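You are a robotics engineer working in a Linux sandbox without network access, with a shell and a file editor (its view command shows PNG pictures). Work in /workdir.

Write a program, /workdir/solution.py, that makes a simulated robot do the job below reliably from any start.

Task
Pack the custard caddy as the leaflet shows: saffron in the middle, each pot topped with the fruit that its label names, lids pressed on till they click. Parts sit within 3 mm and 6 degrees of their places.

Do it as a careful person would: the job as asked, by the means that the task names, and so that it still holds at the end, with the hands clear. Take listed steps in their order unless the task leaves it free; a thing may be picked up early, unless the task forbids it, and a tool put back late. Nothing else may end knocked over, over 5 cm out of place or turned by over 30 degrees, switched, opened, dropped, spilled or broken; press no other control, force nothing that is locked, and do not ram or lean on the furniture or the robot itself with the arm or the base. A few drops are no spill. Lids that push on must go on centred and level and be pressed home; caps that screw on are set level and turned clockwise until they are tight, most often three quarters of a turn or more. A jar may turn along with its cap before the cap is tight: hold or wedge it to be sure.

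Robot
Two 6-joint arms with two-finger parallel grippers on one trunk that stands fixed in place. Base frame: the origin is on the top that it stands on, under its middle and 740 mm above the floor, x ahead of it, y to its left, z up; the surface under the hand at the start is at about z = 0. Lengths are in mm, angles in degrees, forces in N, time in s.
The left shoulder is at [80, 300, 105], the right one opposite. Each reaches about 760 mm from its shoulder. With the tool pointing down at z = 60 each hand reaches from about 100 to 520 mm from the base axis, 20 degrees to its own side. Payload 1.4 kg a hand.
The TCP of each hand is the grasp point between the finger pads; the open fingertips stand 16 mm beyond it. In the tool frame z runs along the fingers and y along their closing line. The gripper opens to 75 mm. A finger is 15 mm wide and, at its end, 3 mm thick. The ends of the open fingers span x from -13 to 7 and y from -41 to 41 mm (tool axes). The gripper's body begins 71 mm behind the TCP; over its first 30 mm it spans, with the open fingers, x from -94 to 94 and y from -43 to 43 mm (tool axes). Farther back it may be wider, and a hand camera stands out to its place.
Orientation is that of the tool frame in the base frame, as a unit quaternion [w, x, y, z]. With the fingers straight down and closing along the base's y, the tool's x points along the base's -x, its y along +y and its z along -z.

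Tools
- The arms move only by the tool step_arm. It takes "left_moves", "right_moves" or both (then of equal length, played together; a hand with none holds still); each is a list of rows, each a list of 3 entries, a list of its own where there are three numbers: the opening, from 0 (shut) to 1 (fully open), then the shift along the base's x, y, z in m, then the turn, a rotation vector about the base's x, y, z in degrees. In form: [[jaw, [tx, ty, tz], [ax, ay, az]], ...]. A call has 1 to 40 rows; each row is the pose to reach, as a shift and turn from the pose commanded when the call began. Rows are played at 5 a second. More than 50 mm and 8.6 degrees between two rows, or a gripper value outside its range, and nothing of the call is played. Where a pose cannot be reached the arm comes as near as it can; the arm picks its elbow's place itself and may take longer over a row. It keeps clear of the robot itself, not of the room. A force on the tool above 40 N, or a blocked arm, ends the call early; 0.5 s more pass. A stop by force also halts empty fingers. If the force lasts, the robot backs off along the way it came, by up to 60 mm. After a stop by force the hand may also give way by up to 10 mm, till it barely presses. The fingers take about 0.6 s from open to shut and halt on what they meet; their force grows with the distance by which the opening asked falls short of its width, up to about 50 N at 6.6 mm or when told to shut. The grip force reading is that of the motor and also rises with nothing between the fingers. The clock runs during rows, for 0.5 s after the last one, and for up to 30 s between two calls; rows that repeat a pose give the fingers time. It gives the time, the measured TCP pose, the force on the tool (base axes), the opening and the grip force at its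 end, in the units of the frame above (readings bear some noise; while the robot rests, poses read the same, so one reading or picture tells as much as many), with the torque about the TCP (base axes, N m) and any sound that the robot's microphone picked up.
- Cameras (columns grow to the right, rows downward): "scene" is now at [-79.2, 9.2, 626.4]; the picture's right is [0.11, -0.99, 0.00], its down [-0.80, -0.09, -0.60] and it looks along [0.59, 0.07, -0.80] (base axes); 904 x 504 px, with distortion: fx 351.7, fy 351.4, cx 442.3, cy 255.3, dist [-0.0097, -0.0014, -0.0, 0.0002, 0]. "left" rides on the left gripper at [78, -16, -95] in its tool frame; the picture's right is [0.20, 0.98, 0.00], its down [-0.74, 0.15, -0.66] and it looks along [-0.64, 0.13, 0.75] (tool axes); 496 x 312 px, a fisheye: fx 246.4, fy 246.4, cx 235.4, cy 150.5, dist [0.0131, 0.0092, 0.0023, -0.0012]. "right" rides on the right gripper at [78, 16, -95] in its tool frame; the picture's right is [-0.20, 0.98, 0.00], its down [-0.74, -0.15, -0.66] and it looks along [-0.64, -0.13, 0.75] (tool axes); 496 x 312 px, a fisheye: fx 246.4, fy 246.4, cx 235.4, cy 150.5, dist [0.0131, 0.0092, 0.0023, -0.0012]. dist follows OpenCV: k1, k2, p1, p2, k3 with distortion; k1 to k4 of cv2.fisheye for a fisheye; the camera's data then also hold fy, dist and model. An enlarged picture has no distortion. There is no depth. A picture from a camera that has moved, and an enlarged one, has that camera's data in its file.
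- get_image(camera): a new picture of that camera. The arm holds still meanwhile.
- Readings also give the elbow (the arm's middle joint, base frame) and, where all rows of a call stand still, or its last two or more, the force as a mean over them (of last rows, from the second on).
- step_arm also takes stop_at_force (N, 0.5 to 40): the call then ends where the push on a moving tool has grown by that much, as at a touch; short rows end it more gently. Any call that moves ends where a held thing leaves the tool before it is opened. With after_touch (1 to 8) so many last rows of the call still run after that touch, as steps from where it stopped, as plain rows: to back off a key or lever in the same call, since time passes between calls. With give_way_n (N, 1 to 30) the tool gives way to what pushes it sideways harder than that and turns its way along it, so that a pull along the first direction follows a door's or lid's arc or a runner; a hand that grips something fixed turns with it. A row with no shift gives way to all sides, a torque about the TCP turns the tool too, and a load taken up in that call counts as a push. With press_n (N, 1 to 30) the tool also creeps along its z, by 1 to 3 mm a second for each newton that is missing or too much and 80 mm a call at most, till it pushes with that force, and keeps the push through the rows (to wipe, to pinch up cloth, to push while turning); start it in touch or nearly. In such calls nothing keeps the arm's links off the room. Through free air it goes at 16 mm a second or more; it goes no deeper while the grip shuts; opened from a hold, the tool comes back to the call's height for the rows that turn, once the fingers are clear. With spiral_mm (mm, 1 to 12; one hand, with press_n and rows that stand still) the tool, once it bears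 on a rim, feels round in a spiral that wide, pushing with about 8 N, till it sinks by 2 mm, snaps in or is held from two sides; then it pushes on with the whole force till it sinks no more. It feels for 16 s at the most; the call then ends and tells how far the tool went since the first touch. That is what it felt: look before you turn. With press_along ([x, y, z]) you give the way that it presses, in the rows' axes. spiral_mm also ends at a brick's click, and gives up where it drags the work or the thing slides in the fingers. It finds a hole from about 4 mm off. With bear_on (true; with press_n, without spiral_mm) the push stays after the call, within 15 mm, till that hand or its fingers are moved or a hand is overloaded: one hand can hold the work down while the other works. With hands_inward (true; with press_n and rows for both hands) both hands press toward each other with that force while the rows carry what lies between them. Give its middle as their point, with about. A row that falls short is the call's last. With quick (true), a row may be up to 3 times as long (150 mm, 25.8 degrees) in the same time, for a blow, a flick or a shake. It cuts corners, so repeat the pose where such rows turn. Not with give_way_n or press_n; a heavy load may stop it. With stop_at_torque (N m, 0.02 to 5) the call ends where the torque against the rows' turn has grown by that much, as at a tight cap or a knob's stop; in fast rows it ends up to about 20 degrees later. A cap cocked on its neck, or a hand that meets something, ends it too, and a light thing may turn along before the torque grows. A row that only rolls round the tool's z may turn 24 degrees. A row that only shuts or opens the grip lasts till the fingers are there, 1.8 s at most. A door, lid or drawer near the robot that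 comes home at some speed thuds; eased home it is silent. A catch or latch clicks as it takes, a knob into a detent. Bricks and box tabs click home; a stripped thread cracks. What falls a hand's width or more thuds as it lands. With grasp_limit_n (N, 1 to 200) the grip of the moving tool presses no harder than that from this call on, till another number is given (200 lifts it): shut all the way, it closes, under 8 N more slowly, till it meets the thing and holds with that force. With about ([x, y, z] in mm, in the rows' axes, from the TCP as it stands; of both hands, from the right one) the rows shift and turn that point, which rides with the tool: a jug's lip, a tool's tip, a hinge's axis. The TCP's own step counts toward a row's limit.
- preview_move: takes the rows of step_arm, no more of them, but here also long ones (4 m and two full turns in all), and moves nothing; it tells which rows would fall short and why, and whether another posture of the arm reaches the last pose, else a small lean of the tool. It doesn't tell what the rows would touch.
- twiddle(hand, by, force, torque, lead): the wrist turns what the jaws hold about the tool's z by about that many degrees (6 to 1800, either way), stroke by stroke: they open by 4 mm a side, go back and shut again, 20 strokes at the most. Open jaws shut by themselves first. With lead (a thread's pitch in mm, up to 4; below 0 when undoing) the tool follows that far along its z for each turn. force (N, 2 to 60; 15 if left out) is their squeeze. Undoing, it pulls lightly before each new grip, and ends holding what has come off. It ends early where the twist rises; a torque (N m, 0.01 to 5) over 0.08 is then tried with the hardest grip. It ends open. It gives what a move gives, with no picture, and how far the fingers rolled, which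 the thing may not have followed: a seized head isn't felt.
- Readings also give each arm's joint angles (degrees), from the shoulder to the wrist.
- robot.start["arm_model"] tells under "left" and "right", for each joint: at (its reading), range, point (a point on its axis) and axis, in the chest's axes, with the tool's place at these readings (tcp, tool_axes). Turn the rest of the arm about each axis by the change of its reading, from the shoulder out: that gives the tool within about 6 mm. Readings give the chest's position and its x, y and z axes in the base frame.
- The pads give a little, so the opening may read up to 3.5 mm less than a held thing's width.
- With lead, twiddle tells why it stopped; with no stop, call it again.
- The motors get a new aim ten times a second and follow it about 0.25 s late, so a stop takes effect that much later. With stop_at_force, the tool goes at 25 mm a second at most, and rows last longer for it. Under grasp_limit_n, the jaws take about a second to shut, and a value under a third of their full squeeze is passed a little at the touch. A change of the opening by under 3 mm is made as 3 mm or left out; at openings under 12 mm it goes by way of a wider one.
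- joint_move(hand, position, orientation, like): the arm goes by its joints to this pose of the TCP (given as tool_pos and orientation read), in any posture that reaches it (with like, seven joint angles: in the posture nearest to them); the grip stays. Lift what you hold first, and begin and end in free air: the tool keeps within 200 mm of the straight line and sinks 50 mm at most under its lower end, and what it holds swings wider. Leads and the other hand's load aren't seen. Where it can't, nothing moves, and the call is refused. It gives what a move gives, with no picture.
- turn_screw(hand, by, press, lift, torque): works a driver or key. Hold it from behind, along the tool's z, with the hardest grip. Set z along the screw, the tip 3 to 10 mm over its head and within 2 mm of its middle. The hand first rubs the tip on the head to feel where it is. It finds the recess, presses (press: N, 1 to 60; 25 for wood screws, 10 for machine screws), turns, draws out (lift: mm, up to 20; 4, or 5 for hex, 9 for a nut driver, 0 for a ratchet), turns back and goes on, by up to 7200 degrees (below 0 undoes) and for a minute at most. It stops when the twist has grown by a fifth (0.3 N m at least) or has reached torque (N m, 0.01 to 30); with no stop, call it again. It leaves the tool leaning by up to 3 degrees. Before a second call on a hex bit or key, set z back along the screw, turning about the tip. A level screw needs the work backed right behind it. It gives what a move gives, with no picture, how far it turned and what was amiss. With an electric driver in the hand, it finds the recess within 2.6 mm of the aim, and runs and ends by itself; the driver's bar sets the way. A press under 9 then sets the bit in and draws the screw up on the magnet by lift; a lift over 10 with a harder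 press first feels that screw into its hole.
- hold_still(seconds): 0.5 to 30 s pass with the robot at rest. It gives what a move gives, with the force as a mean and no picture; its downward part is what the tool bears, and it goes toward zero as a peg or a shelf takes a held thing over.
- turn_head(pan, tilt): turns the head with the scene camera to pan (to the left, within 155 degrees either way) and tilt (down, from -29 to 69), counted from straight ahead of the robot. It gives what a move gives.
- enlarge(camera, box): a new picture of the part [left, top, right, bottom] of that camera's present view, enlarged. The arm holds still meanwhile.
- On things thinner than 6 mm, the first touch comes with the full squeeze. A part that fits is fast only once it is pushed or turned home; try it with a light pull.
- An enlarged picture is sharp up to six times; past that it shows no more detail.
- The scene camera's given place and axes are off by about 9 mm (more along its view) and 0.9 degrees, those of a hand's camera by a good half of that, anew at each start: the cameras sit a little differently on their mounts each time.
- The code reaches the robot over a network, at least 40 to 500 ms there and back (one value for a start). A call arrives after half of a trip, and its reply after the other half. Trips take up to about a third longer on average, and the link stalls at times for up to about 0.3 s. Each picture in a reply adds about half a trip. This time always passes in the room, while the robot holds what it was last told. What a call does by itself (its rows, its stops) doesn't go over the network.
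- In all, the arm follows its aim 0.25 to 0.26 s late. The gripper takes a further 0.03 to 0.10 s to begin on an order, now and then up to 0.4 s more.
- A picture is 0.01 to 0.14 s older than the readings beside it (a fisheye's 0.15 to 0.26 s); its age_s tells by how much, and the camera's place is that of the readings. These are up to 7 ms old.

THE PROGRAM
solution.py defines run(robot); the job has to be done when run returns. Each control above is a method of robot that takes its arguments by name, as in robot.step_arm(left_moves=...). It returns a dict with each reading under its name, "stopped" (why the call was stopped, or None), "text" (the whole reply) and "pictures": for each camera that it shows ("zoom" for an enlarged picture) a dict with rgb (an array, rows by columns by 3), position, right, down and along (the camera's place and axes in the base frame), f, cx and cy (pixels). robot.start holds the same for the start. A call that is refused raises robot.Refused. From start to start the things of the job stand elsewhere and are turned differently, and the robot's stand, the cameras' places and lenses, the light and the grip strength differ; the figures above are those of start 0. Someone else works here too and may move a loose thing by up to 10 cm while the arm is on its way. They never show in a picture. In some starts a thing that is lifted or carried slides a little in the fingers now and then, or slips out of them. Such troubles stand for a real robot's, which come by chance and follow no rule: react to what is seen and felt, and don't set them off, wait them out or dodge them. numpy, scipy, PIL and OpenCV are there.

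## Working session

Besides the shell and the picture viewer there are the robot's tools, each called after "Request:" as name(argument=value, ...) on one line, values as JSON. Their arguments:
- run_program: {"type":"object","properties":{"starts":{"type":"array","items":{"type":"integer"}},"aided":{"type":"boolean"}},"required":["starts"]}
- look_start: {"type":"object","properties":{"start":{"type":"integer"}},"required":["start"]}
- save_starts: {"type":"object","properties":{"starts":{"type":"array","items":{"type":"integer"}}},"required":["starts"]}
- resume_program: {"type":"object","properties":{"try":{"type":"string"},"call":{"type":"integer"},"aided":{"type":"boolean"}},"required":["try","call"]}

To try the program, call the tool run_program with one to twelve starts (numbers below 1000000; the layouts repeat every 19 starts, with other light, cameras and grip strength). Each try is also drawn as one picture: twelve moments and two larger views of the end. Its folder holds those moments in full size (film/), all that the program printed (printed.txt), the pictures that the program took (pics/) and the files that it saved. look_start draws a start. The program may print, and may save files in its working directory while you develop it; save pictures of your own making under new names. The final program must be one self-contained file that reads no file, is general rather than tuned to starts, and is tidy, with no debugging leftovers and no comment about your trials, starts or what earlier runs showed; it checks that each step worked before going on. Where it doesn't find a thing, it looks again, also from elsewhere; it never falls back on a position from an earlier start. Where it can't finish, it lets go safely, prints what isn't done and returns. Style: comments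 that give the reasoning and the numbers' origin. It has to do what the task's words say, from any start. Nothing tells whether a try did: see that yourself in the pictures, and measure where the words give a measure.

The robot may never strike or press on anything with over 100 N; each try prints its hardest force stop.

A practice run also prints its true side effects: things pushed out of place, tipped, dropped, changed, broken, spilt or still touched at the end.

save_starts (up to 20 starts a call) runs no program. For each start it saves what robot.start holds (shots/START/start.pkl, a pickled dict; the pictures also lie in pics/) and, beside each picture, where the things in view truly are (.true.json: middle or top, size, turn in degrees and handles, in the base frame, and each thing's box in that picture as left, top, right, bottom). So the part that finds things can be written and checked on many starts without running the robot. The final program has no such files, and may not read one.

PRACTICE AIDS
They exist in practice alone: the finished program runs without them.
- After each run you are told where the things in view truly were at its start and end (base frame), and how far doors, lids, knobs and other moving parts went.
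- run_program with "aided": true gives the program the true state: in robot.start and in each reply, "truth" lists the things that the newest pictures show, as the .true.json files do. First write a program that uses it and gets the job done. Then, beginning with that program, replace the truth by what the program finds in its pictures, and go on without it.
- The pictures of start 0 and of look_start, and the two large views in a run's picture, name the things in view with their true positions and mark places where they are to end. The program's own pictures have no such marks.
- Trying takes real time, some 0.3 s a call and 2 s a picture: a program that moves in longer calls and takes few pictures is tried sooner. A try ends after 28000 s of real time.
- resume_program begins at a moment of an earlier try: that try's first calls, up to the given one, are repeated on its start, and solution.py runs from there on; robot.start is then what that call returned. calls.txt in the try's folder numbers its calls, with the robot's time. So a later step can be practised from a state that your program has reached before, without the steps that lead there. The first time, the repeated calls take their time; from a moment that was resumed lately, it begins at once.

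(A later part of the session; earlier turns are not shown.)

```bash
cd /workdir && wc -l src/*.py && ls dev runs | head -150
```

```text
    10 src/00_head.py
    99 src/10_geometry.py
   136 src/20_kinematics.py
   326 src/30_edges.py
    77 src/35_solids.py
   251 src/40_shapes.py
   212 src/50_robot.py
   103 src/60_room.py
   285 src/70_survey.py
   193 src/80_plan.py
   675 src/90_job.py
  2367 total
dev:
__pycache__
ap1.py
ap2.py
ap3.py
b1.py
b2.py
bundle.py
c1.py
c2.py
cad1.py
cad2.py
cad3.py
cal0.py
d.py
drops.py
ed.py
eng0.py
fing0.py
fing1.py
fing2.py
fm1.py
fm2.py
fm3.py
fm4.py
fm5.py
fm6.py
fm7.py
fr1.py
fr2.py
fr3.py
hough.py
jl.py
kin0.py
kin1.py
lib0.py
mont.py
pl1.py
pp.py
pp2.py
pp3.py
pr1.py
pr2.py
pr3.py
pr4.py
raw.py
rec.py
rect.py
rp.py
score.py
sh1.py
sh2.py
sh3.py
sh4.py
slips.py
sol.py
sv.py
sv2.py
sv3.py
sv4.py
sv5.py
sv6.py
t1.py
tmpv.py
tr.py
tr2.py
trace.py
v1.py
v2.py
x.py

runs:
002_start0
004_start13
005_start0
006_start0
006_start8
007_start0
008_start0
009_start0
010_start0
011_start11
012_start100
012_start101
012_start102
012_start103
012_start104
012_start95
012_start96
012_start97
012_start98
012_start99
013_start105
013_start106
013_start107
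013_start108
013_start109
013_start110
013_start111
013_start112
013_start113
014_start0
015_start0
015_start1
015_start2
015_start3
015_start5
015_start7
016_start0
017_start0
017_start3
018_start0
018_start3
019_start3
019_start7
020_start3
020_start8
021_start3
022_start3
023_start3
023_start8
024_start3
025_start0
025_start13
025_start3
025_start8
026_start13
027_start1
027_start2
027_start3
027_start4
027_start6
027_start8
028_start6
029_start0
029_start10
029_start11
029_start5
029_start7
029_start9
030_start1
030_start12
030_start13
030_start14
030_start15
030_start16
030_start17
030_start18
030_start24
030_start28
```

```bash
cd /workdir && cat src/90_job.py
```

```text
# ---------------------------------------------------------------------------
# The job.
# ---------------------------------------------------------------------------

FRUITS = {"apple": APPLE, "banana": BANANA, "strawberry": STRAWBERRY, "grape": GRAPE}
# The leaflet draws the apple's skin and the strawberry's tip toward the caddy's +y.
TURNED_AS_DRAWN = (APPLE, STRAWBERRY)
NEEDED = {TIN: 1, POT: 4, LID: 4, **{fruit: 1 for fruit in FRUITS.values()}}
# The leaflet's steps, in its order.
STAGES = [[(TIN, "middle")], [(POT, well) for well in WELLS],
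          [(FRUITS[well], well) for well in WELLS], [(LID, well) for well in WELLS]]
# The robot itself ends a call at 40 N.
PRESS_FORCES = (12, 17, 21, 24, 27, 30, 33, 36)


def log(*a):
    pass


class Load:
    """A thing in the fingers. `grasp` is its pose in the tool's frame, `taken` that at the grip."""

    def __init__(self, thing, hold, grasp, opening):
        self.thing, self.hold, self.grasp, self.taken, self.opening = thing, hold, grasp, grasp, opening


class Job:
    def __init__(self, robot):
        self.robot, self.head = robot, None
        self.arms = [Arm(robot, "left"), Arm(robot, "right")]
        self.caddy, self.fixed, self.loose, self.packed = None, ROBOT_PARTS, [], {}
        self.bumps, self.silent, self.handled = [], set(), None
        # A picture with nothing usable in it shows up as a failed computation.
        self.troubles = (Trouble, robot.Refused, ValueError, cv2.error)

    # --- what is where ---

    def around(self, *without):
        things = self.fixed + self.loose + [self.caddy] + list(self.packed.values())
        return [t for t in things if t is not None and t not in without]

    @property
    def boards(self):
        return [t for t in self.fixed if t.shape is Board]

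    def caddy_shape(self):
        return Caddy([well for part, well in self.packed if part in (TIN, POT)])

    def seat(self, part, well):
        return self.caddy.pose @ seat_in_caddy(part, well)

    def over_caddy(self, thing):
        return Caddy.solid.beside(self.caddy.own(thing.middle)) < 1

    def move_caddy(self, T):
        for thing in filter(self.over_caddy, self.loose):
            thing.pose = T @ inv(self.caddy.pose) @ thing.pose
        self.caddy = Thing(Caddy, T)
        for (part, well), thing in self.packed.items():
            thing.pose = self.seat(part, well)

    def hide_packed(self, view):
        for thing in self.packed.values():
            view.hide(thing.outline, 1.5)
        return view

    def missing(self, part):
        return NEEDED.get(part, 1) - sum(thing.shape is part for thing in self.around())

    def sweep(self, view, margin):
        """Adds the missing parts that a top view shows beside the known things."""
        for thing in self.around(*ROBOT_PARTS, *self.boards):
            view.hide(thing.cloud, margin)
        self.loose += find_large(POT, self.missing(POT), view, custard_map(view), self.boards)
        self.loose += find_small(list(filter(self.missing, (TIN, *FRUITS.values(), LEMON))), view, self.boards)
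        self.loose += find_large(LID, self.missing(LID), view, lid_map(view), self.boards)

    def survey(self):
        """Finds everything anew with the scene camera; only what is known to lie on the caddy is kept."""
        self.head = self.head or Head(self.robot)
        tiles = self.head.tiles()
        self.move_caddy(self.head.find_caddy(tiles, self.caddy_shape(), [self.caddy.pose] if self.caddy else []))
        view = self.head.overview(tiles)
        leaflet = find_leaflet(view, self.caddy.pose)
        for thing in leaflet:
            view.hide(thing.cloud, 6)
        self.fixed = ROBOT_PARTS + leaflet + find_boards(view)
        self.loose = list(filter(self.over_caddy, self.loose))
        self.sweep(view, 2)
        # Of two things that touch in the picture, the second shows once the first is known.
        if any(map(self.missing, NEEDED)):
            self.sweep(view, 2)
        log("survey", self)

    def scan(self, arm, place, radius, distances, earlier=(), sought=None):
        """A View of a place from above, less the known things. A part may lie on the caddy and its pots, though."""
        self.look_down_on(arm, place, distances, earlier)
        if Caddy.solid.beside(self.caddy.own(place)) < 30:
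            self.follow_caddy(arm)
        wide, view = arm.look(place + ring(300, 0)), arm.look(place + ring(radius, 0))
        wide.hide(self.caddy.cloud)
        view.plain, view.white = False, wide.white
        view.screens = [self.caddy] + [thing for thing in self.packed.values() if thing.shape is POT]
        for thing in self.around(*ROBOT_PARTS, *self.boards, *view.screens, sought):
            view.hide(thing.outline, 2)
        return view

    @property
    def supports(self):
        return self.boards + [self.caddy] + list(self.packed.values())

    def pinpoint(self, thing):
        """Measures a find from two sides, however it may lie. A false one doesn't fit both views in one place."""
        part, arm, views, pairs = thing.shape, self.arms[int(thing.middle[1] < 0)], [], []
        for _ in range(2):
            views.append(self.scan(arm, thing.middle, 70, [220, 260], views, thing))
        for view, other in (views, views[::-1]):
            as_found = fit(part, thing.pose, view, part.leeway(thing.pose, 5, 10), tries=3)
            for first in [as_found] + hunt(part, view, thing.middle, 24, self.supports, 200)[:25]:
                # The other view mostly tells how far away it is.
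                second = fit(part, first.pose, other, part.leeway(first.pose, (1.5, 1.5, 5), 5, view.camera[:3, :3]))
                sunk = max(lift_needed(part, second.pose, self.supports) - 5, 0)
                pairs.append((np.sqrt(merit(view, part, first) * merit(other, part, second)) / (1 + sunk / 10), second.pose))
        value, T = max(pairs, key=lambda pair: pair[0])
        log("pinpoint", views, thing, value, T)
        thing.pose = T
        # True parts come to 0.4 or more, false ones to 0.3 at most.
        if value < 0.34:
            self.loose.remove(thing)

    def pinpoint_new(self, known):
        for thing in [t for t in self.loose if t.shape in NEEDED]:
            if not any(other.shape is thing.shape and norm(other.middle - thing.middle) < 12 for other in known):
                self.pinpoint(thing)

    def search(self):
        """Seeks what is missing with the hands' cameras: where it was last, on the caddy, then all over the table."""
        places = [self.handled.middle] if self.handled else []
        places += [self.caddy.middle + side * Y for side in (-20, 20)]
        places += [np.array([x, y, 0]) for y, x in zip(*grid([-90, -290, -490, 90, 290, 490], [230, 450]))]
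        for place in places:
            if not any(map(self.missing, NEEDED)):
                break
            arm = self.arms[int(place[1] < self.caddy.middle[1])]
            view, known = self.scan(arm, place * [1, 1, 0] + 30 * UP, 160, [300, 340]), list(self.loose)
            self.sweep(top_view([view]), 8)
            log("search", self, view)
            self.pinpoint_new(known)
            for part in filter(self.missing, NEEDED):
                tried = []
                for found in hunt(part, view, place, 130, self.supports, 1200 if part is LID else 400):
                    thing = Thing(part, found.pose)
                    if len(tried) == 3 or merit(view, part, found) < 0.2 or not self.missing(part):
                        break
                    if all(norm(thing.middle - middle) > 25 for middle in tried):
                        log("fallen", view, thing, found, place)
                        tried.append(thing.middle)
                        self.loose.append(thing)
                        self.pinpoint(thing)

    def sight_caddy(self, arm, shift, turn, tries=2):
        """The caddy as this arm's camera sees it now, past what is packed and what is held."""
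        T = self.caddy.pose
        view = self.hide_packed(arm.look(place_of(T, block((-110, -115, CADDY_TOP), (110, 110, CADDY_TOP + 0.1), 30))))
        for thing in self.loose:
            view.hide(thing.outline, 1.5)
        # Before its calibration an arm can be 45 mm out.
        for guesses in (T, shifted(T, np.vstack([ring(8 + 2 * shift, 0, 6), ring(12 + 4 * shift, 0, 10)]))):
            found = fit(self.caddy_shape(), guesses, view, freedom(shift, turn, lever=view.eye - T[:3, 3]), tries)
            log("caddy", view, self.caddy_shape(), found, T)
            if found.score > 0.45:
                return found.pose
        raise Trouble("the caddy isn't where it was")

    def follow_caddy(self, arm):
        """Takes the caddy to be where the hand sees it, so that the arm's own errors cancel."""
        self.move_caddy(self.sight_caddy(arm, 2, 0.6))

    def calibrate(self, arm):
        """Finds the camera's place from the fingers, and the arm's errors from eight views of the caddy."""
        view = arm.look(place_of(arm.tool, finger_points(arm.opening)[:72]))
        view.camera, view.hidden = np.eye(4), 0 * view.hidden
        guess = inv(arm.model.mount)
        fingers = fit(Fingers(arm.opening), guess, view, freedom(6, 0.5, lever=-guess[:3, 3]), tries=4)
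        sightings = []
        while len(sightings) < 8:
            tools = outlooks(arm.model, self.caddy.middle, [240, 320], self.around(), 39)
            tools = tools[tools[:, 2, 3] > 130]
            joints = arm.model.joints_for(tools)
            # Each view is as unlike the earlier ones as can be; the inner joints count for more.
            novelty = [norm((joints - q) * [2, 1.5, 1.5, 1, 1, 0.5]) for q, _ in sightings]
            self.travel(arm, tools[np.argmax(np.min(novelty, 0) if novelty else arm.model.slack(tools))])
            seen = self.sight_caddy(arm, *((8, 3, 4) if len(sightings) < 2 else (3, 0.8)))
            sightings.append((arm.q, self.caddy.pose @ inv(seen) @ arm.camera))
            arm.model = arm.model.calibrated(sightings, fingers if fingers.score > 0.5 else None)
        arm.calibrated = True
        log("calibrated", arm, fingers, sightings)

    # --- getting about ---

    def check(self, arm, went_through):
        """After a move: the load is still there, and nothing stopped the arm."""
        load = arm.load
        if load:
            load.thing.pose = arm.tool @ load.grasp
            if arm.opening < load.opening - 6 or (arm.lost_hold and not went_through):
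                # Fingers that haven't shut may still cradle it, so they go on as if they held it.
                load.opening = arm.opening
                if arm.opening < 3:
                    arm.load = None
                    self.loose.remove(load.thing)
                log("slip", arm, load)
                raise Trouble("the %s slipped in the fingers" % load.thing.shape.name)
        if not went_through:
            raise Trouble("the %s arm was stopped: %s" % (arm.side, arm.reply["stopped"] or "something is in its way"))

    def go(self, arm, joints):
        points, held = hand_points(max(arm.jaw, arm.opening), arm.model.mount), arm.load and arm.load.thing
        if held:
            points = np.vstack([points, place_of(arm.load.grasp, held.shape.solid.cloud)])
        path = way_between(arm.model, arm.q, joints, points, self.around(held))
        if path is None:
            raise Trouble("the %s arm finds no free way" % arm.side)
        self.check(arm, arm.follow(path, CARRY_PACE if held else FREE_PACE))

    def travel(self, arm, tool):
        for other in self.arms:
            if other is not arm:
                self.park(other)
        self.go(arm, arm.model.joints_for(tool))

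    def park(self, arm):
        if abs(arm.q - REST[arm.side]).max() > 4 * DEG:
            self.go(arm, REST[arm.side])

    # --- measuring parts with a hand's camera ---

    def look_at(self, arm, thing, margin):
        """A close View. The hand's shadow spoils the hues, so any change of colour counts as an edge."""
        view = arm.look(thing.middle + BALL * (norm(thing.shape.solid.half[1:]) + margin))
        view.plain, view.screens = False, [self.caddy] if thing.pose[2, 3] < CADDY_TOP + 30 else []
        return view

    def inspect(self, arm, thing, wide, any_way_round=True):
        """Measures a loose thing, searching more widely if it has to. Its height is known the better over the caddy."""
        part, (height, doubt) = thing.shape, (0.5, 0.03) if self.over_caddy(thing) else (2.0, None)
        view = self.look_at(arm, thing, 22 if wide else 8)
        guesses = thing.pose[None]
        if wide and any_way_round and not self.over_caddy(thing):
            rests = part.rests[:1] if part.spins and tilt_of(thing.pose) < 45 * DEG else part.rests
            guesses = np.concatenate([guesses, resting_guesses(part, view, thing.middle, self.boards, rests)])
            view.plain = True
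        shift, turn = (4, 8) if wide else (1.5, 3)
        fits = [fit(part, T, view, part.lying_leeway(T, shift, turn, height), 2, doubt) for T in guesses]
        found = max(fits, key=lambda f: f.score * f.shown + (leafiness(view, f.pose) if part is STRAWBERRY else 0))
        log("inspect", view, part, found, thing.pose)
        if found.is_real(view) and (wide or found.score > 0.45):
            thing.pose = found.pose
        elif not wide:
            self.inspect(arm, thing, True, False)
        else:
            self.loose.remove(thing)
            raise Trouble("the %s isn't where it was" % part.name)

    def check_grasp(self, arm):
        """Measures how the held part sits in the fingers: as it did before, unless it is seen to have slid."""
        load, part = arm.load, arm.load.thing.shape
        view = self.look_at(arm, load.thing, 7)
        guess, axes = arm.tool @ load.taken, arm.tool[:3, :3]
        shape = part
        if part in (BANANA, LID):
            shape = Squeezed(part, load.taken[1, :3], min((arm.opening + 0.5) / load.hold.width, 1))
        found = fit(shape, guess, view, part.leeway(guess, (0.7, 0.7, 0.7), (1, 2.5, 1.5), axes), tries=2)
        slid = fit(shape, guess, view, part.leeway(guess, (3, 1.5, 5), (2, 8, 4), axes), tries=4)
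        log("slid", found.score, slid.score)
        if slid.score > found.score + 0.1 and slid.is_real(view):
            found, load.taken = slid, inv(arm.tool) @ slid.pose
        log("in hand", view, part, found, guess, shape)
        if not found.is_real(view):
            raise Trouble("the %s doesn't sit in the fingers as it should" % part.name)
        load.thing.pose, load.grasp = found.pose, inv(arm.tool) @ found.pose

    def home_in(self, arm, look, wanted, within):
        """Corrects until a picture from that very place agrees as well; false if the hand is blocked."""
        for _ in range(4):
            if not arm.settle(wanted(), within):
                return False
            look()
            if arm.miss(wanted()) < 1.3 * within:
                break
        return True
< truncated lines 294-369 >
...    T = way_to_leave(arm.model, arm.load, goal, self.around(arm.load.thing))
        if T is None:
            raise Trouble("the %s can't be put there from this grip" % arm.load.thing.shape.name)
        return T

    def let_go(self, arm):
        """Fingers that can't open freely are wedged, and would carry the work off: they try higher up."""
        load = arm.load
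        for _ in range(3):
            arm.set_jaw(max(load.opening, load.hold.width) + load.hold.play)
            log("opened", arm.opening - arm.jaw)
            if arm.opening > arm.jaw - 1.2:
                break
            arm.set_jaw(load.hold.shut)
            arm.rise(4)
        else:
            arm.set_jaw(load.hold.width + 2)
        arm.load = None

    def set_down(self, arm, goal):
        load, T = arm.load, self.leaving_pose(arm, goal)
        self.travel(arm, shifted(T, 25 * UP) @ inv(load.grasp))
        # If it meets the table early and slides in the fingers, it is down all the same.
        arm.glide(T @ inv(load.grasp))
        self.let_go(arm)
        load.thing.pose = goal.pose if load.thing.shape.spins or tilt_of(inv(goal.pose) @ T) > DEG else T
        self.check(arm, arm.rise(LIFT))

    def release_height(self, load, seat):
        """The least at which the opened fingers miss the pot even if the hand sinks by 2.5 mm.

        A round fruit that fell even that far would roll, so it is always let go at its lowest.
        """
        heights = load.hold.drop + np.arange(0, 8, 0.5)
        tools = shifted(seat, (heights - 2.5)[:, None] * UP) @ inv(load.grasp)
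        clear = clearance(tools, finger_points(load.hold.width + load.hold.play), self.packed.values()) > 1
        return heights[0 if load.thing.shape.rolls else np.argmax(clear) if clear.any() else -1]

    def lay_fruit(self, arm, well, seat):
        """Nothing guides a fruit. It is measured as it lies between the opened fingers, and shifted if need be."""
        fruit, hold = arm.load.thing, arm.load.hold

        def tool():
            # The apple's weight lies toward its skin, and as it lands it slides that way by an eighth of its fall.
            return self.caddy.pose @ seat @ pose(p=drop * (UP - Y / 8 * (fruit.shape is APPLE))) @ inv(arm.load.grasp)

        for tries_left in (3, 2, 1, 0):
            drop = self.release_height(arm.load, self.caddy.pose @ seat)
            self.check(arm, arm.glide(shifted(tool(), UP)))
            self.check(arm, self.home_in(arm, lambda: self.follow_caddy(arm), tool, 0.9))
            log("down", arm, tool(), drop)
            self.let_go(arm)
            beside = self.misplacement(arm, fruit, well)[0]
            # To hold again, the tips have to reach about to the middle; past the middle of a round fruit.
            above_middle = place_of(arm.tool, FINGERTIP * UP)[2] - fruit.middle[2]
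            if not (1.9 < beside < 5 and above_middle < (-1 if fruit.shape.rolls else 2) and tries_left):
                return
            self.grip(arm, fruit, hold)

    def insert(self, arm, well, any_spin):
        """Brings the load over its seat, aims from two heights, lowers it and lets go."""
        load, part = arm.load, arm.load.thing.shape
        seat = inv(self.caddy.pose) @ self.leaving_pose(arm, Goal(self.seat(part, well), any_spin, True))
        # How far above its seat the part first meets something. A lid has to pass over the fruit, too.
        entry = {TIN: WELL_DEPTH, POT: WELL_DEPTH, LID: RIM - SHOULDER}.get(part, RIM - CUSTARD_TOP)
        hover = entry + (34 if part is LID else 15)

        def tool(height):
            return shifted(self.caddy.pose @ seat, height * UP) @ inv(load.grasp)

        def aim():
            self.check_grasp(arm)
            self.follow_caddy(arm)
            self.leaving_pose(arm, Goal(self.caddy.pose @ seat, False, True))

        self.travel(arm, tool(hover))
        for _ in range(3):
            aim()
            self.check(arm, arm.glide(tool(entry + 4)))
            aim()
            if part in FRUITS.values():
                self.lay_fruit(arm, well, seat)
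                break
            self.check(arm, arm.settle(tool(entry + 3), 1.0))
            log("above", arm, tool(entry + 3), "")
            self.check(arm, arm.glide(tool(load.hold.drop)))
            log("down", arm, tool(load.hold.drop), "")
            if arm.tool[2, 3] < tool(min(entry - 2, 5))[2, 3]:
                self.let_go(arm)
                break
            self.check(arm, arm.rise(entry + 10))
        else:
            raise Trouble("the %s won't go in" % part.name)
        self.check(arm, arm.rise(LIFT))

    def look_down_on(self, arm, point, distances, earlier=()):
        """Takes the hand to where it sees a point from as high above as it can, 35 degrees off any earlier views."""
        tools = outlooks(arm.model, point, distances, self.around(), 20, 20 * DEG)
        if len(tools):
            sights = unit((tools @ arm.model.mount)[:, :3, 3] - point)
            worth = np.arcsin(sights[:, 2]) - 0.15 * norm(step_between(arm.tool, tools)[:, 3:])
            for view in earlier:
                worth += 3 * np.minimum(norm(sights - unit(view.eye - point)), 35 * DEG)
            self.travel(arm, tools[np.argmax(worth)])

    def misplacement(self, arm, thing, well):
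        """How far a part that was just left lies beside its seat and above it, and its tilt; infinite if unseen."""
        part = thing.shape
        self.follow_caddy(arm)
        seat = self.seat(part, well)
        guess = thing.pose = standing(*seat[:3, 3], yaw_of(thing.pose))
        view = self.look_at(arm, thing, 12)
        if part in FRUITS.values():
            # It lies at a known height, which tells its distance better than its size does.
            found = fit(part, guess, view, part.leeway(guess, (2, 2, 0.3), (1, 1, 12)), tries=4, doubt=0.03)
        else:
            found = fit(part, guess, view, part.leeway(guess, (0.6, 0.6, 1.5), 0.7), tries=3)
        astray = fit(part, guess, view, part.leeway(guess, 3.5, 7), tries=5)
        log("slid", found.score, astray.score)
        found = astray if astray.score > found.score + 0.1 else found
        log("placed", view, part, found, guess)
        if not found.is_real(view):
            return np.full(3, np.inf)
        thing.pose = found.pose
        offset = thing.middle - place_of(seat, part.solid.middle)
        return norm(offset[:2]), offset[2], tilt_of(inv(seat) @ found.pose)

    def press(self, arm, lid):
        """Presses a lid with the shut fingers' tips on the middle of its top; true if it has clicked."""
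        axes = tool_axes(*grid(HEADINGS * DEG, np.arange(-30, 46, 7.5) * DEG))
        # A leaning finger touches with the lower corner of its tip.
        corner = np.where(axes[:, 2, :1] < -0.05, 6, np.where(axes[:, 2, :1] > 0.05, -7, 0)) * X + FINGERTIP * UP
        tools = pose(axes, place_of(lid.pose, 2 * LID.solid.middle) - (axes @ corner[..., None])[..., 0])
        cost = effort(arm.model, tools, 0, self.around(lid), strict=False)
        tool = tools[np.argmin(cost + norm(step_between(arm.tool, tools)[:, 3:]))]
        self.travel(arm, shifted(tool, 14 * UP))
        arm.set_jaw(0, grasp_limit_n=10)
        arm.settle(shifted(tool, 5 * UP), 1.5)
        self.check(arm, arm.glide(tool))
        log("above", arm, tool, "")
        arm.press(PRESS_FORCES)
        log("pressed", arm.clicked, arm.reply["stopped"] or "")
        self.check(arm, arm.rise(LIFT + 15))
        return any(a.clicked for a in self.arms)

    def finish(self, arm, thing, well, attempt):
        """Checks a part that was left at its seat, and presses it if it's a lid. Is it home? None if unseen."""
        part, allowed = thing.shape, 3.0
        if part in FRUITS.values():
            # Of the 3 mm allowed, the error in measuring is kept back; the other parts' seats centre them.
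            allowed = min(2.1 + 0.15 * attempt, 2.7)
            self.look_down_on(arm, place_of(self.seat(part, well), part.solid.middle), [170, 200])
        if part is LID and any(a.clicked for a in self.arms):
            # It has caught as it was set on, so it needs no look, only the press.
            thing.pose = self.seat(part, well)
        else:
            beside, above, tilt = self.misplacement(arm, thing, well)
            if tilt > 5 * DEG or above > 4 or beside > allowed:
                return None if beside == np.inf else False
        if part is not LID or self.press(arm, thing) or self.press(arm, thing):
            self.silent.discard(well)
            return True
        # A lid that stays silent is set on anew once; after that it is left, and reported at the end.
        again = well in self.silent
        self.silent.add(well)
        return again

    def pack(self, part, well):
        """Brings a part to its seat; false if none of its kind can be gripped as things stand."""
        home = None
        for attempt in range(8):
            things = [t for t in self.loose if t.shape is part]
            choices = [(self.plan(t, well), t) for t in list(filter(self.over_caddy, things)) or things]
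            if not choices:
                raise Trouble("no %s is in sight" % part.name)
            move, thing = min(choices, key=lambda c: c[0].cost)
            self.handled = thing
            if move.cost == np.inf:
                return False
            log("plan", part, well, move, thing)
            move = self.approach(thing, well, move)
            if move.cost == np.inf:
                continue
            # Seen from this side, a part may turn out to be at its seat already.
            if home is None and norm(thing.pose[:3, 3] - self.seat(part, well)[:3, 3]) < 5:
                home = self.finish(move.arm, thing, well, attempt)
            if not home:
                self.take(thing, move)
                if not move.goal.final:
                    self.set_down(move.arm, move.goal)
                    continue
                self.insert(move.arm, well, move.goal.any_spin)
                home = self.finish(move.arm, thing, well, attempt)
            if home:
                self.count_in(thing, well)
                return True
        raise Trouble("the %s doesn't come to sit right" % part.name)

    def recheck(self):
        """Whatever went wrong may have shifted a fruit that has no lid over it yet."""
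        for well, part in FRUITS.items():
            if (part, well) in self.packed and (LID, well) not in self.packed:
                thing = self.packed.pop((part, well))
                self.loose.append(thing)
                if self.finish(self.arms[int(thing.middle[1] < 0)], thing, well, 4) is not False:
                    self.count_in(thing, well)

    def count_in(self, thing, well):
        self.loose.remove(thing)
        self.packed[thing.shape, well] = thing
        self.move_caddy(self.caddy.pose)
        for arm in self.arms:
            arm.clicked = False

    def stages(self):
        """What is left to do, stage by stage."""
        stages = [[step for step in stage if step not in self.packed] for stage in STAGES]
        return [stage for stage in stages if stage]

    def put_aside(self, arm):
        """Sets the load down on the nearest free spot that works, upright or else as it is held."""
        thing = arm.load.thing
        rests, R = thing.shape.rests, thing.pose[:3, :3]
        levelled = least_turn(R @ rests[np.argmax(rests[:, 2] @ R[2]), 2], UP) @ R
        for attitude, any_spin in ((UPRIGHT, True), (levelled, False)):
            for spot in free_spots(self.around(thing), thing.middle):
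                try:
                    return self.set_down(arm, Goal(resting(thing.shape, attitude, spot), any_spin))
                except Trouble:
                    if not arm.load:
                        raise
        self.lower_in_place(arm)

    def lower_in_place(self, arm):
        thing = arm.load.thing
        thing.pose = shifted(thing.pose, lift_needed(thing.shape, thing.pose, self.boards + [self.caddy]) * UP)
        arm.glide(thing.pose @ inv(arm.load.grasp), stop_at_force=8)
        self.let_go(arm)
        arm.rise(2 * LIFT)

    def withdraw(self, arm):
        """Takes a hand up clear of all things, and out of the way once it has set down what it holds."""
        if abs(arm.q - REST[arm.side]).max() > 4 * DEG:
            arm.rise(max(130 - arm.tool[2, 3], 0) + 1)
        if arm.load:
            self.check(arm, True)
            self.put_aside(arm)
        self.park(arm)

    def clear_hands(self):
        for arm in self.arms:
            self.withdraw(arm)

    def pack_all(self):
        """Within a stage the wells farthest from the arm that usually serves come first, to save reaching over."""
        while self.stages():
            stage = self.stages()[0]
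            foot = FOOT["left" if stage[0][0] is POT else "right"]
            stage.sort(key=lambda step: -norm((self.seat(*step)[:3, 3] - foot)[:2]))
            if not any(self.pack(*step) for step in stage):
                raise Trouble("the %s can't be gripped" % stage[0][0].name)

    def work(self):
        """Starts afresh from a new survey after any trouble, for as long as that brings the job on."""
        fruitless = 0
        while fruitless < 6:
            done = len(self.packed)
            try:
                self.clear_hands()
                # Nothing is taken for granted about the thing that gave the trouble.
                known = self.loose = [thing for thing in self.loose if thing is not self.handled]
                self.survey()
                for arm in self.arms:
                    if not arm.calibrated:
                        self.calibrate(arm)
                self.pinpoint_new(known if self.handled else self.loose)
                self.search()
                self.recheck()
                self.pack_all()
                self.clear_hands()
                return
            except self.troubles as trouble:
                log("TROUBLE", trouble)
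                print("Starting afresh: %s." % trouble)
                fruitless = 0 if len(self.packed) > done else fruitless + 1
        self.give_up()

    def give_up(self):
        """Leaves nothing in the hands, and the hands out of the way if they can get there."""
        for arm in self.arms:
            for step in (self.put_aside, self.lower_in_place, self.withdraw):
                try:
                    if arm.load or step == self.withdraw:
                        step(arm)
                except self.troubles as trouble:
                    print("While giving up: %s." % trouble)

    def report(self):
        left = ["the %s at the %s well" % (part.name, well) for stage in self.stages() for part, well in stage]
        left += ["the click of the %s pot's lid" % well for well in sorted(self.silent)]
        print("Not done: %s." % ", ".join(left) if left else "The caddy is packed.")


def run(robot):
    job = Job(robot)
    job.work()
    job.report()
```

```bash
cd /workdir && sed -n 292,372p src/90_job.py; cat build.sh build_final.sh; cat dev/drops.py; cat dev/sv5.py
```

```text
                break
        return True

    # --- taking a part ---

    def plan(self, thing, well):
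        """The first hold that can be made to work, keeping off places where the fingers were stopped if it can."""
        part = thing.shape
        for bumps in [self.bumps] + [[]] * bool(self.bumps):
            for hold in HOLDS[part]:
                for any_spin in (False, True) if part in TURNED_AS_DRAWN else (True,):
                    goal = Goal(self.seat(part, well), any_spin, True)
                    move = plan(self.arms, thing, hold, goal, self.around(thing) + bumps)
                    if move.cost < np.inf:
                        return move
        return move

    def approach(self, thing, well, move):
        """Looks at a thing from the planned side and thinks again, until the plan stands."""
        for _ in range(3):
            arm = move.arm
            arm.jaw = move.hold.opening
            tools = np.array([backed(thing.pose @ move.grip, d) for d in np.linspace(LOOK_FAR, LOOK_NEAR, 5)])
            room = clearance(tools, hand_points(arm.jaw, arm.model.mount), self.around(thing))
            room = np.minimum(room, own_room(arm.model, tools, hand_points(arm.jaw, arm.model.mount)))
            self.travel(arm, next(iter(tools[(arm.model.slack(tools) > 0) & (room > 5)]), tools[-1]))
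            self.inspect(arm, thing, True)
            move = self.plan(thing, well)
            if move.cost == np.inf or (
                    move.arm is arm and norm(step_between(arm.tool, thing.pose @ move.grip)[3:]) < 30 * DEG):
                break
        return move

    def grip(self, arm, thing, hold):
        """Shuts the fingers, which pushes the part to the middle between them."""
        arm.set_jaw(hold.shut, grasp_limit_n=hold.force)
        log("gripped", arm, thing)
        if not -7 < arm.opening - hold.width < 4:
            arm.set_jaw(hold.width + hold.play)
            raise Trouble("the fingers missed the %s" % thing.shape.name)
        grasp = inv(arm.tool) @ thing.pose
        arm.load = Load(thing, hold, shifted(grasp, -Y * place_of(grasp, hold.height * UP)[1]), arm.opening)

    def take(self, thing, move):
        arm, hold, part = move.arm, move.hold, thing.shape
        planned = inv(pose(p=thing.middle)) @ thing.pose @ move.grip

        def tool():
            # A round fruit's heading is only roughly seen, so the hand keeps to the planned one.
            return shifted(planned, thing.middle) if part.rolls else thing.pose @ move.grip

        def look():
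            self.inspect(arm, thing, False)

        arm.jaw = hold.opening
        self.travel(arm, backed(tool(), LOOK_NEAR))
        if self.over_caddy(thing):
            self.follow_caddy(arm)
        look()
        # Aim with the fingertips just short of the part, so that the last stretch is a short one.
        overlap = FINGERTIP - place_of(inv(move.grip), part.hull.cloud)[:, 2].min()
        if not (arm.settle(backed(tool(), min(overlap + 4, LOOK_NEAR)), 1.5 if hold is HOLDS[part][0] else 1.0)
                and arm.glide(tool()) and not (arm.strained and arm.miss(tool()) > 4)
                and self.home_in(arm, look, tool, 1.8)):
            self.bumps += [Thing(Bump, arm.tool @ pose(p=(0, side * (arm.opening / 2 + 2), FINGERTIP))) for side in (-1, 1)]
            # Drawn together, fingers that were pushed against something come free without carrying it off.
            arm.set_jaw(hold.width + 3, grasp_limit_n=6)
            raise Trouble("something is in the fingers' way at the %s" % part.name)
        log("before grip", arm, tool(), thing)
        self.grip(arm, thing, hold)
        self.check(arm, arm.rise(LIFT))
        self.check_grasp(arm)
        self.bumps = []

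    # --- leaving it ---

    def leaving_pose(self, arm, goal):
        T = way_to_leave(arm.model, arm.load, goal, self.around(arm.load.thing))
        if T is None:
            raise Trouble("the %s can't be put there from this grip" % arm.load.thing.shape.name)
        return T
#!/bin/bash
# ./build.sh [extra files]: solution.py = src/*.py + extras ; also dev/sol.py (no extras) for offline use
cd /workdir; cat src/*.py > dev/sol.py; cat dev/sol.py dev/rec.py "$@" > solution.py; python3 -m py_compile solution.py
#!/bin/bash
# solution.py = src/*.py without the log lines
cd /workdir; cat src/*.py > dev/sol.py
python3 - <<'PY'
import re
s=open('/workdir/dev/sol.py').read()
s=s.replace('def log(*a):\n    pass\n\n\n','')
s=re.sub(r'(?m)^ *log\(.*\n','',s)
open('/workdir/solution.py','w').write(s)
print(len(s.splitlines()),'lines; longest',max(map(len,s.splitlines())))
PY
python3 -m py_compile solution.py

import os as _os
_seed=int(_os.getcwd().split('start')[-1].split('_')[0]);_rng=np.random.default_rng(_seed)
_DROP=sorted([int(_rng.integers(0,5)),int(_rng.integers(1,5)),int(_rng.integers(5,9)),int(_rng.integers(5,9)),int(_rng.integers(9,13)),int(_rng.integers(9,13))])
_go=Job.go
def _go2(self,arm,joints):
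    if arm.load and _DROP and len(self.packed)>=_DROP[0]:
        held=arm.load.thing;points=np.vstack([hand_points(max(arm.jaw,arm.opening),arm.model.mount),place_of(arm.load.grasp,held.shape.solid.cloud)])
        path=way_between(arm.model,arm.q,joints,points,self.around(held))
        mids=place_of(inv(self.caddy.pose)@arm.model.tool_at(path)@arm.load.grasp,held.shape.solid.middle)
        over=Caddy.solid.beside(mids)
        if over[-1]<1 and over[0]>1:
            d=(np.r_[0,norm(np.diff(mids[:,:2],axis=0))]+1e-3)*np.where(over<25,2.5,1);k=_rng.choice(len(d),p=d/d.sum());_DROP.pop(0)
            arm.follow(path[:k+1],CARRY_PACE);arm.set_jaw(arm.opening+12);log('DROP',held.shape.name,mids[k].round());arm.opening=0
            self.check(arm,True)
    _go(self,arm,joints)
Job.go=_go2
# sv5.py RUN : replays the first survey of every try of a run and compares with the truth
from sv4 import *
NM={'pot':'custard pot','lid':'dome lid','tin':'saffron tin','banana':'banana slice','grape':'seedless grape','strawberry':'ripe strawberry','apple':'apple piece','lemon':'lemon wedge'}
for d in sorted(glob.glob('/workdir/runs/%03d_start*'%int(sys.argv[1]))):
    s=int(d.split('start')[-1]);k=int(next(l for l in open(d+'/trace.txt') if ' survey ' in l).split()[0])
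    j,tr=scene_job(int(sys.argv[1]),s,k);j.loose=[];j.packed={};t0=time.time();j.survey()
    c=[x for x in tr if x['name']=='custard caddy'][0];M=j.caddy.pose@inv(standing(*c['centre'][:2],0,c['yaw']*DEG)@pose(p=(0,2.5,0)));out=[]
    for t in j.loose:
        c=[x for x in tr if x['name']==NM[t.shape.name]]
        if not c: continue
        x=min(c,key=lambda x:norm(t.middle-place_of(M,x['centre'])));e=norm(t.middle-place_of(M,x['centre']));dt=min(tilt_of(t.pose)/DEG,180-tilt_of(t.pose)/DEG)-min(x['tilt'],180-x['tilt'])
        if e>6 or abs(dt)>12: out.append('%s %.0f/%.0f'%(t.shape.name,e,dt))
    print(s,'%.0fs'%(time.time()-t0),'missing',[p.name for p in NEEDED if j.missing(p)],out,flush=True)
```

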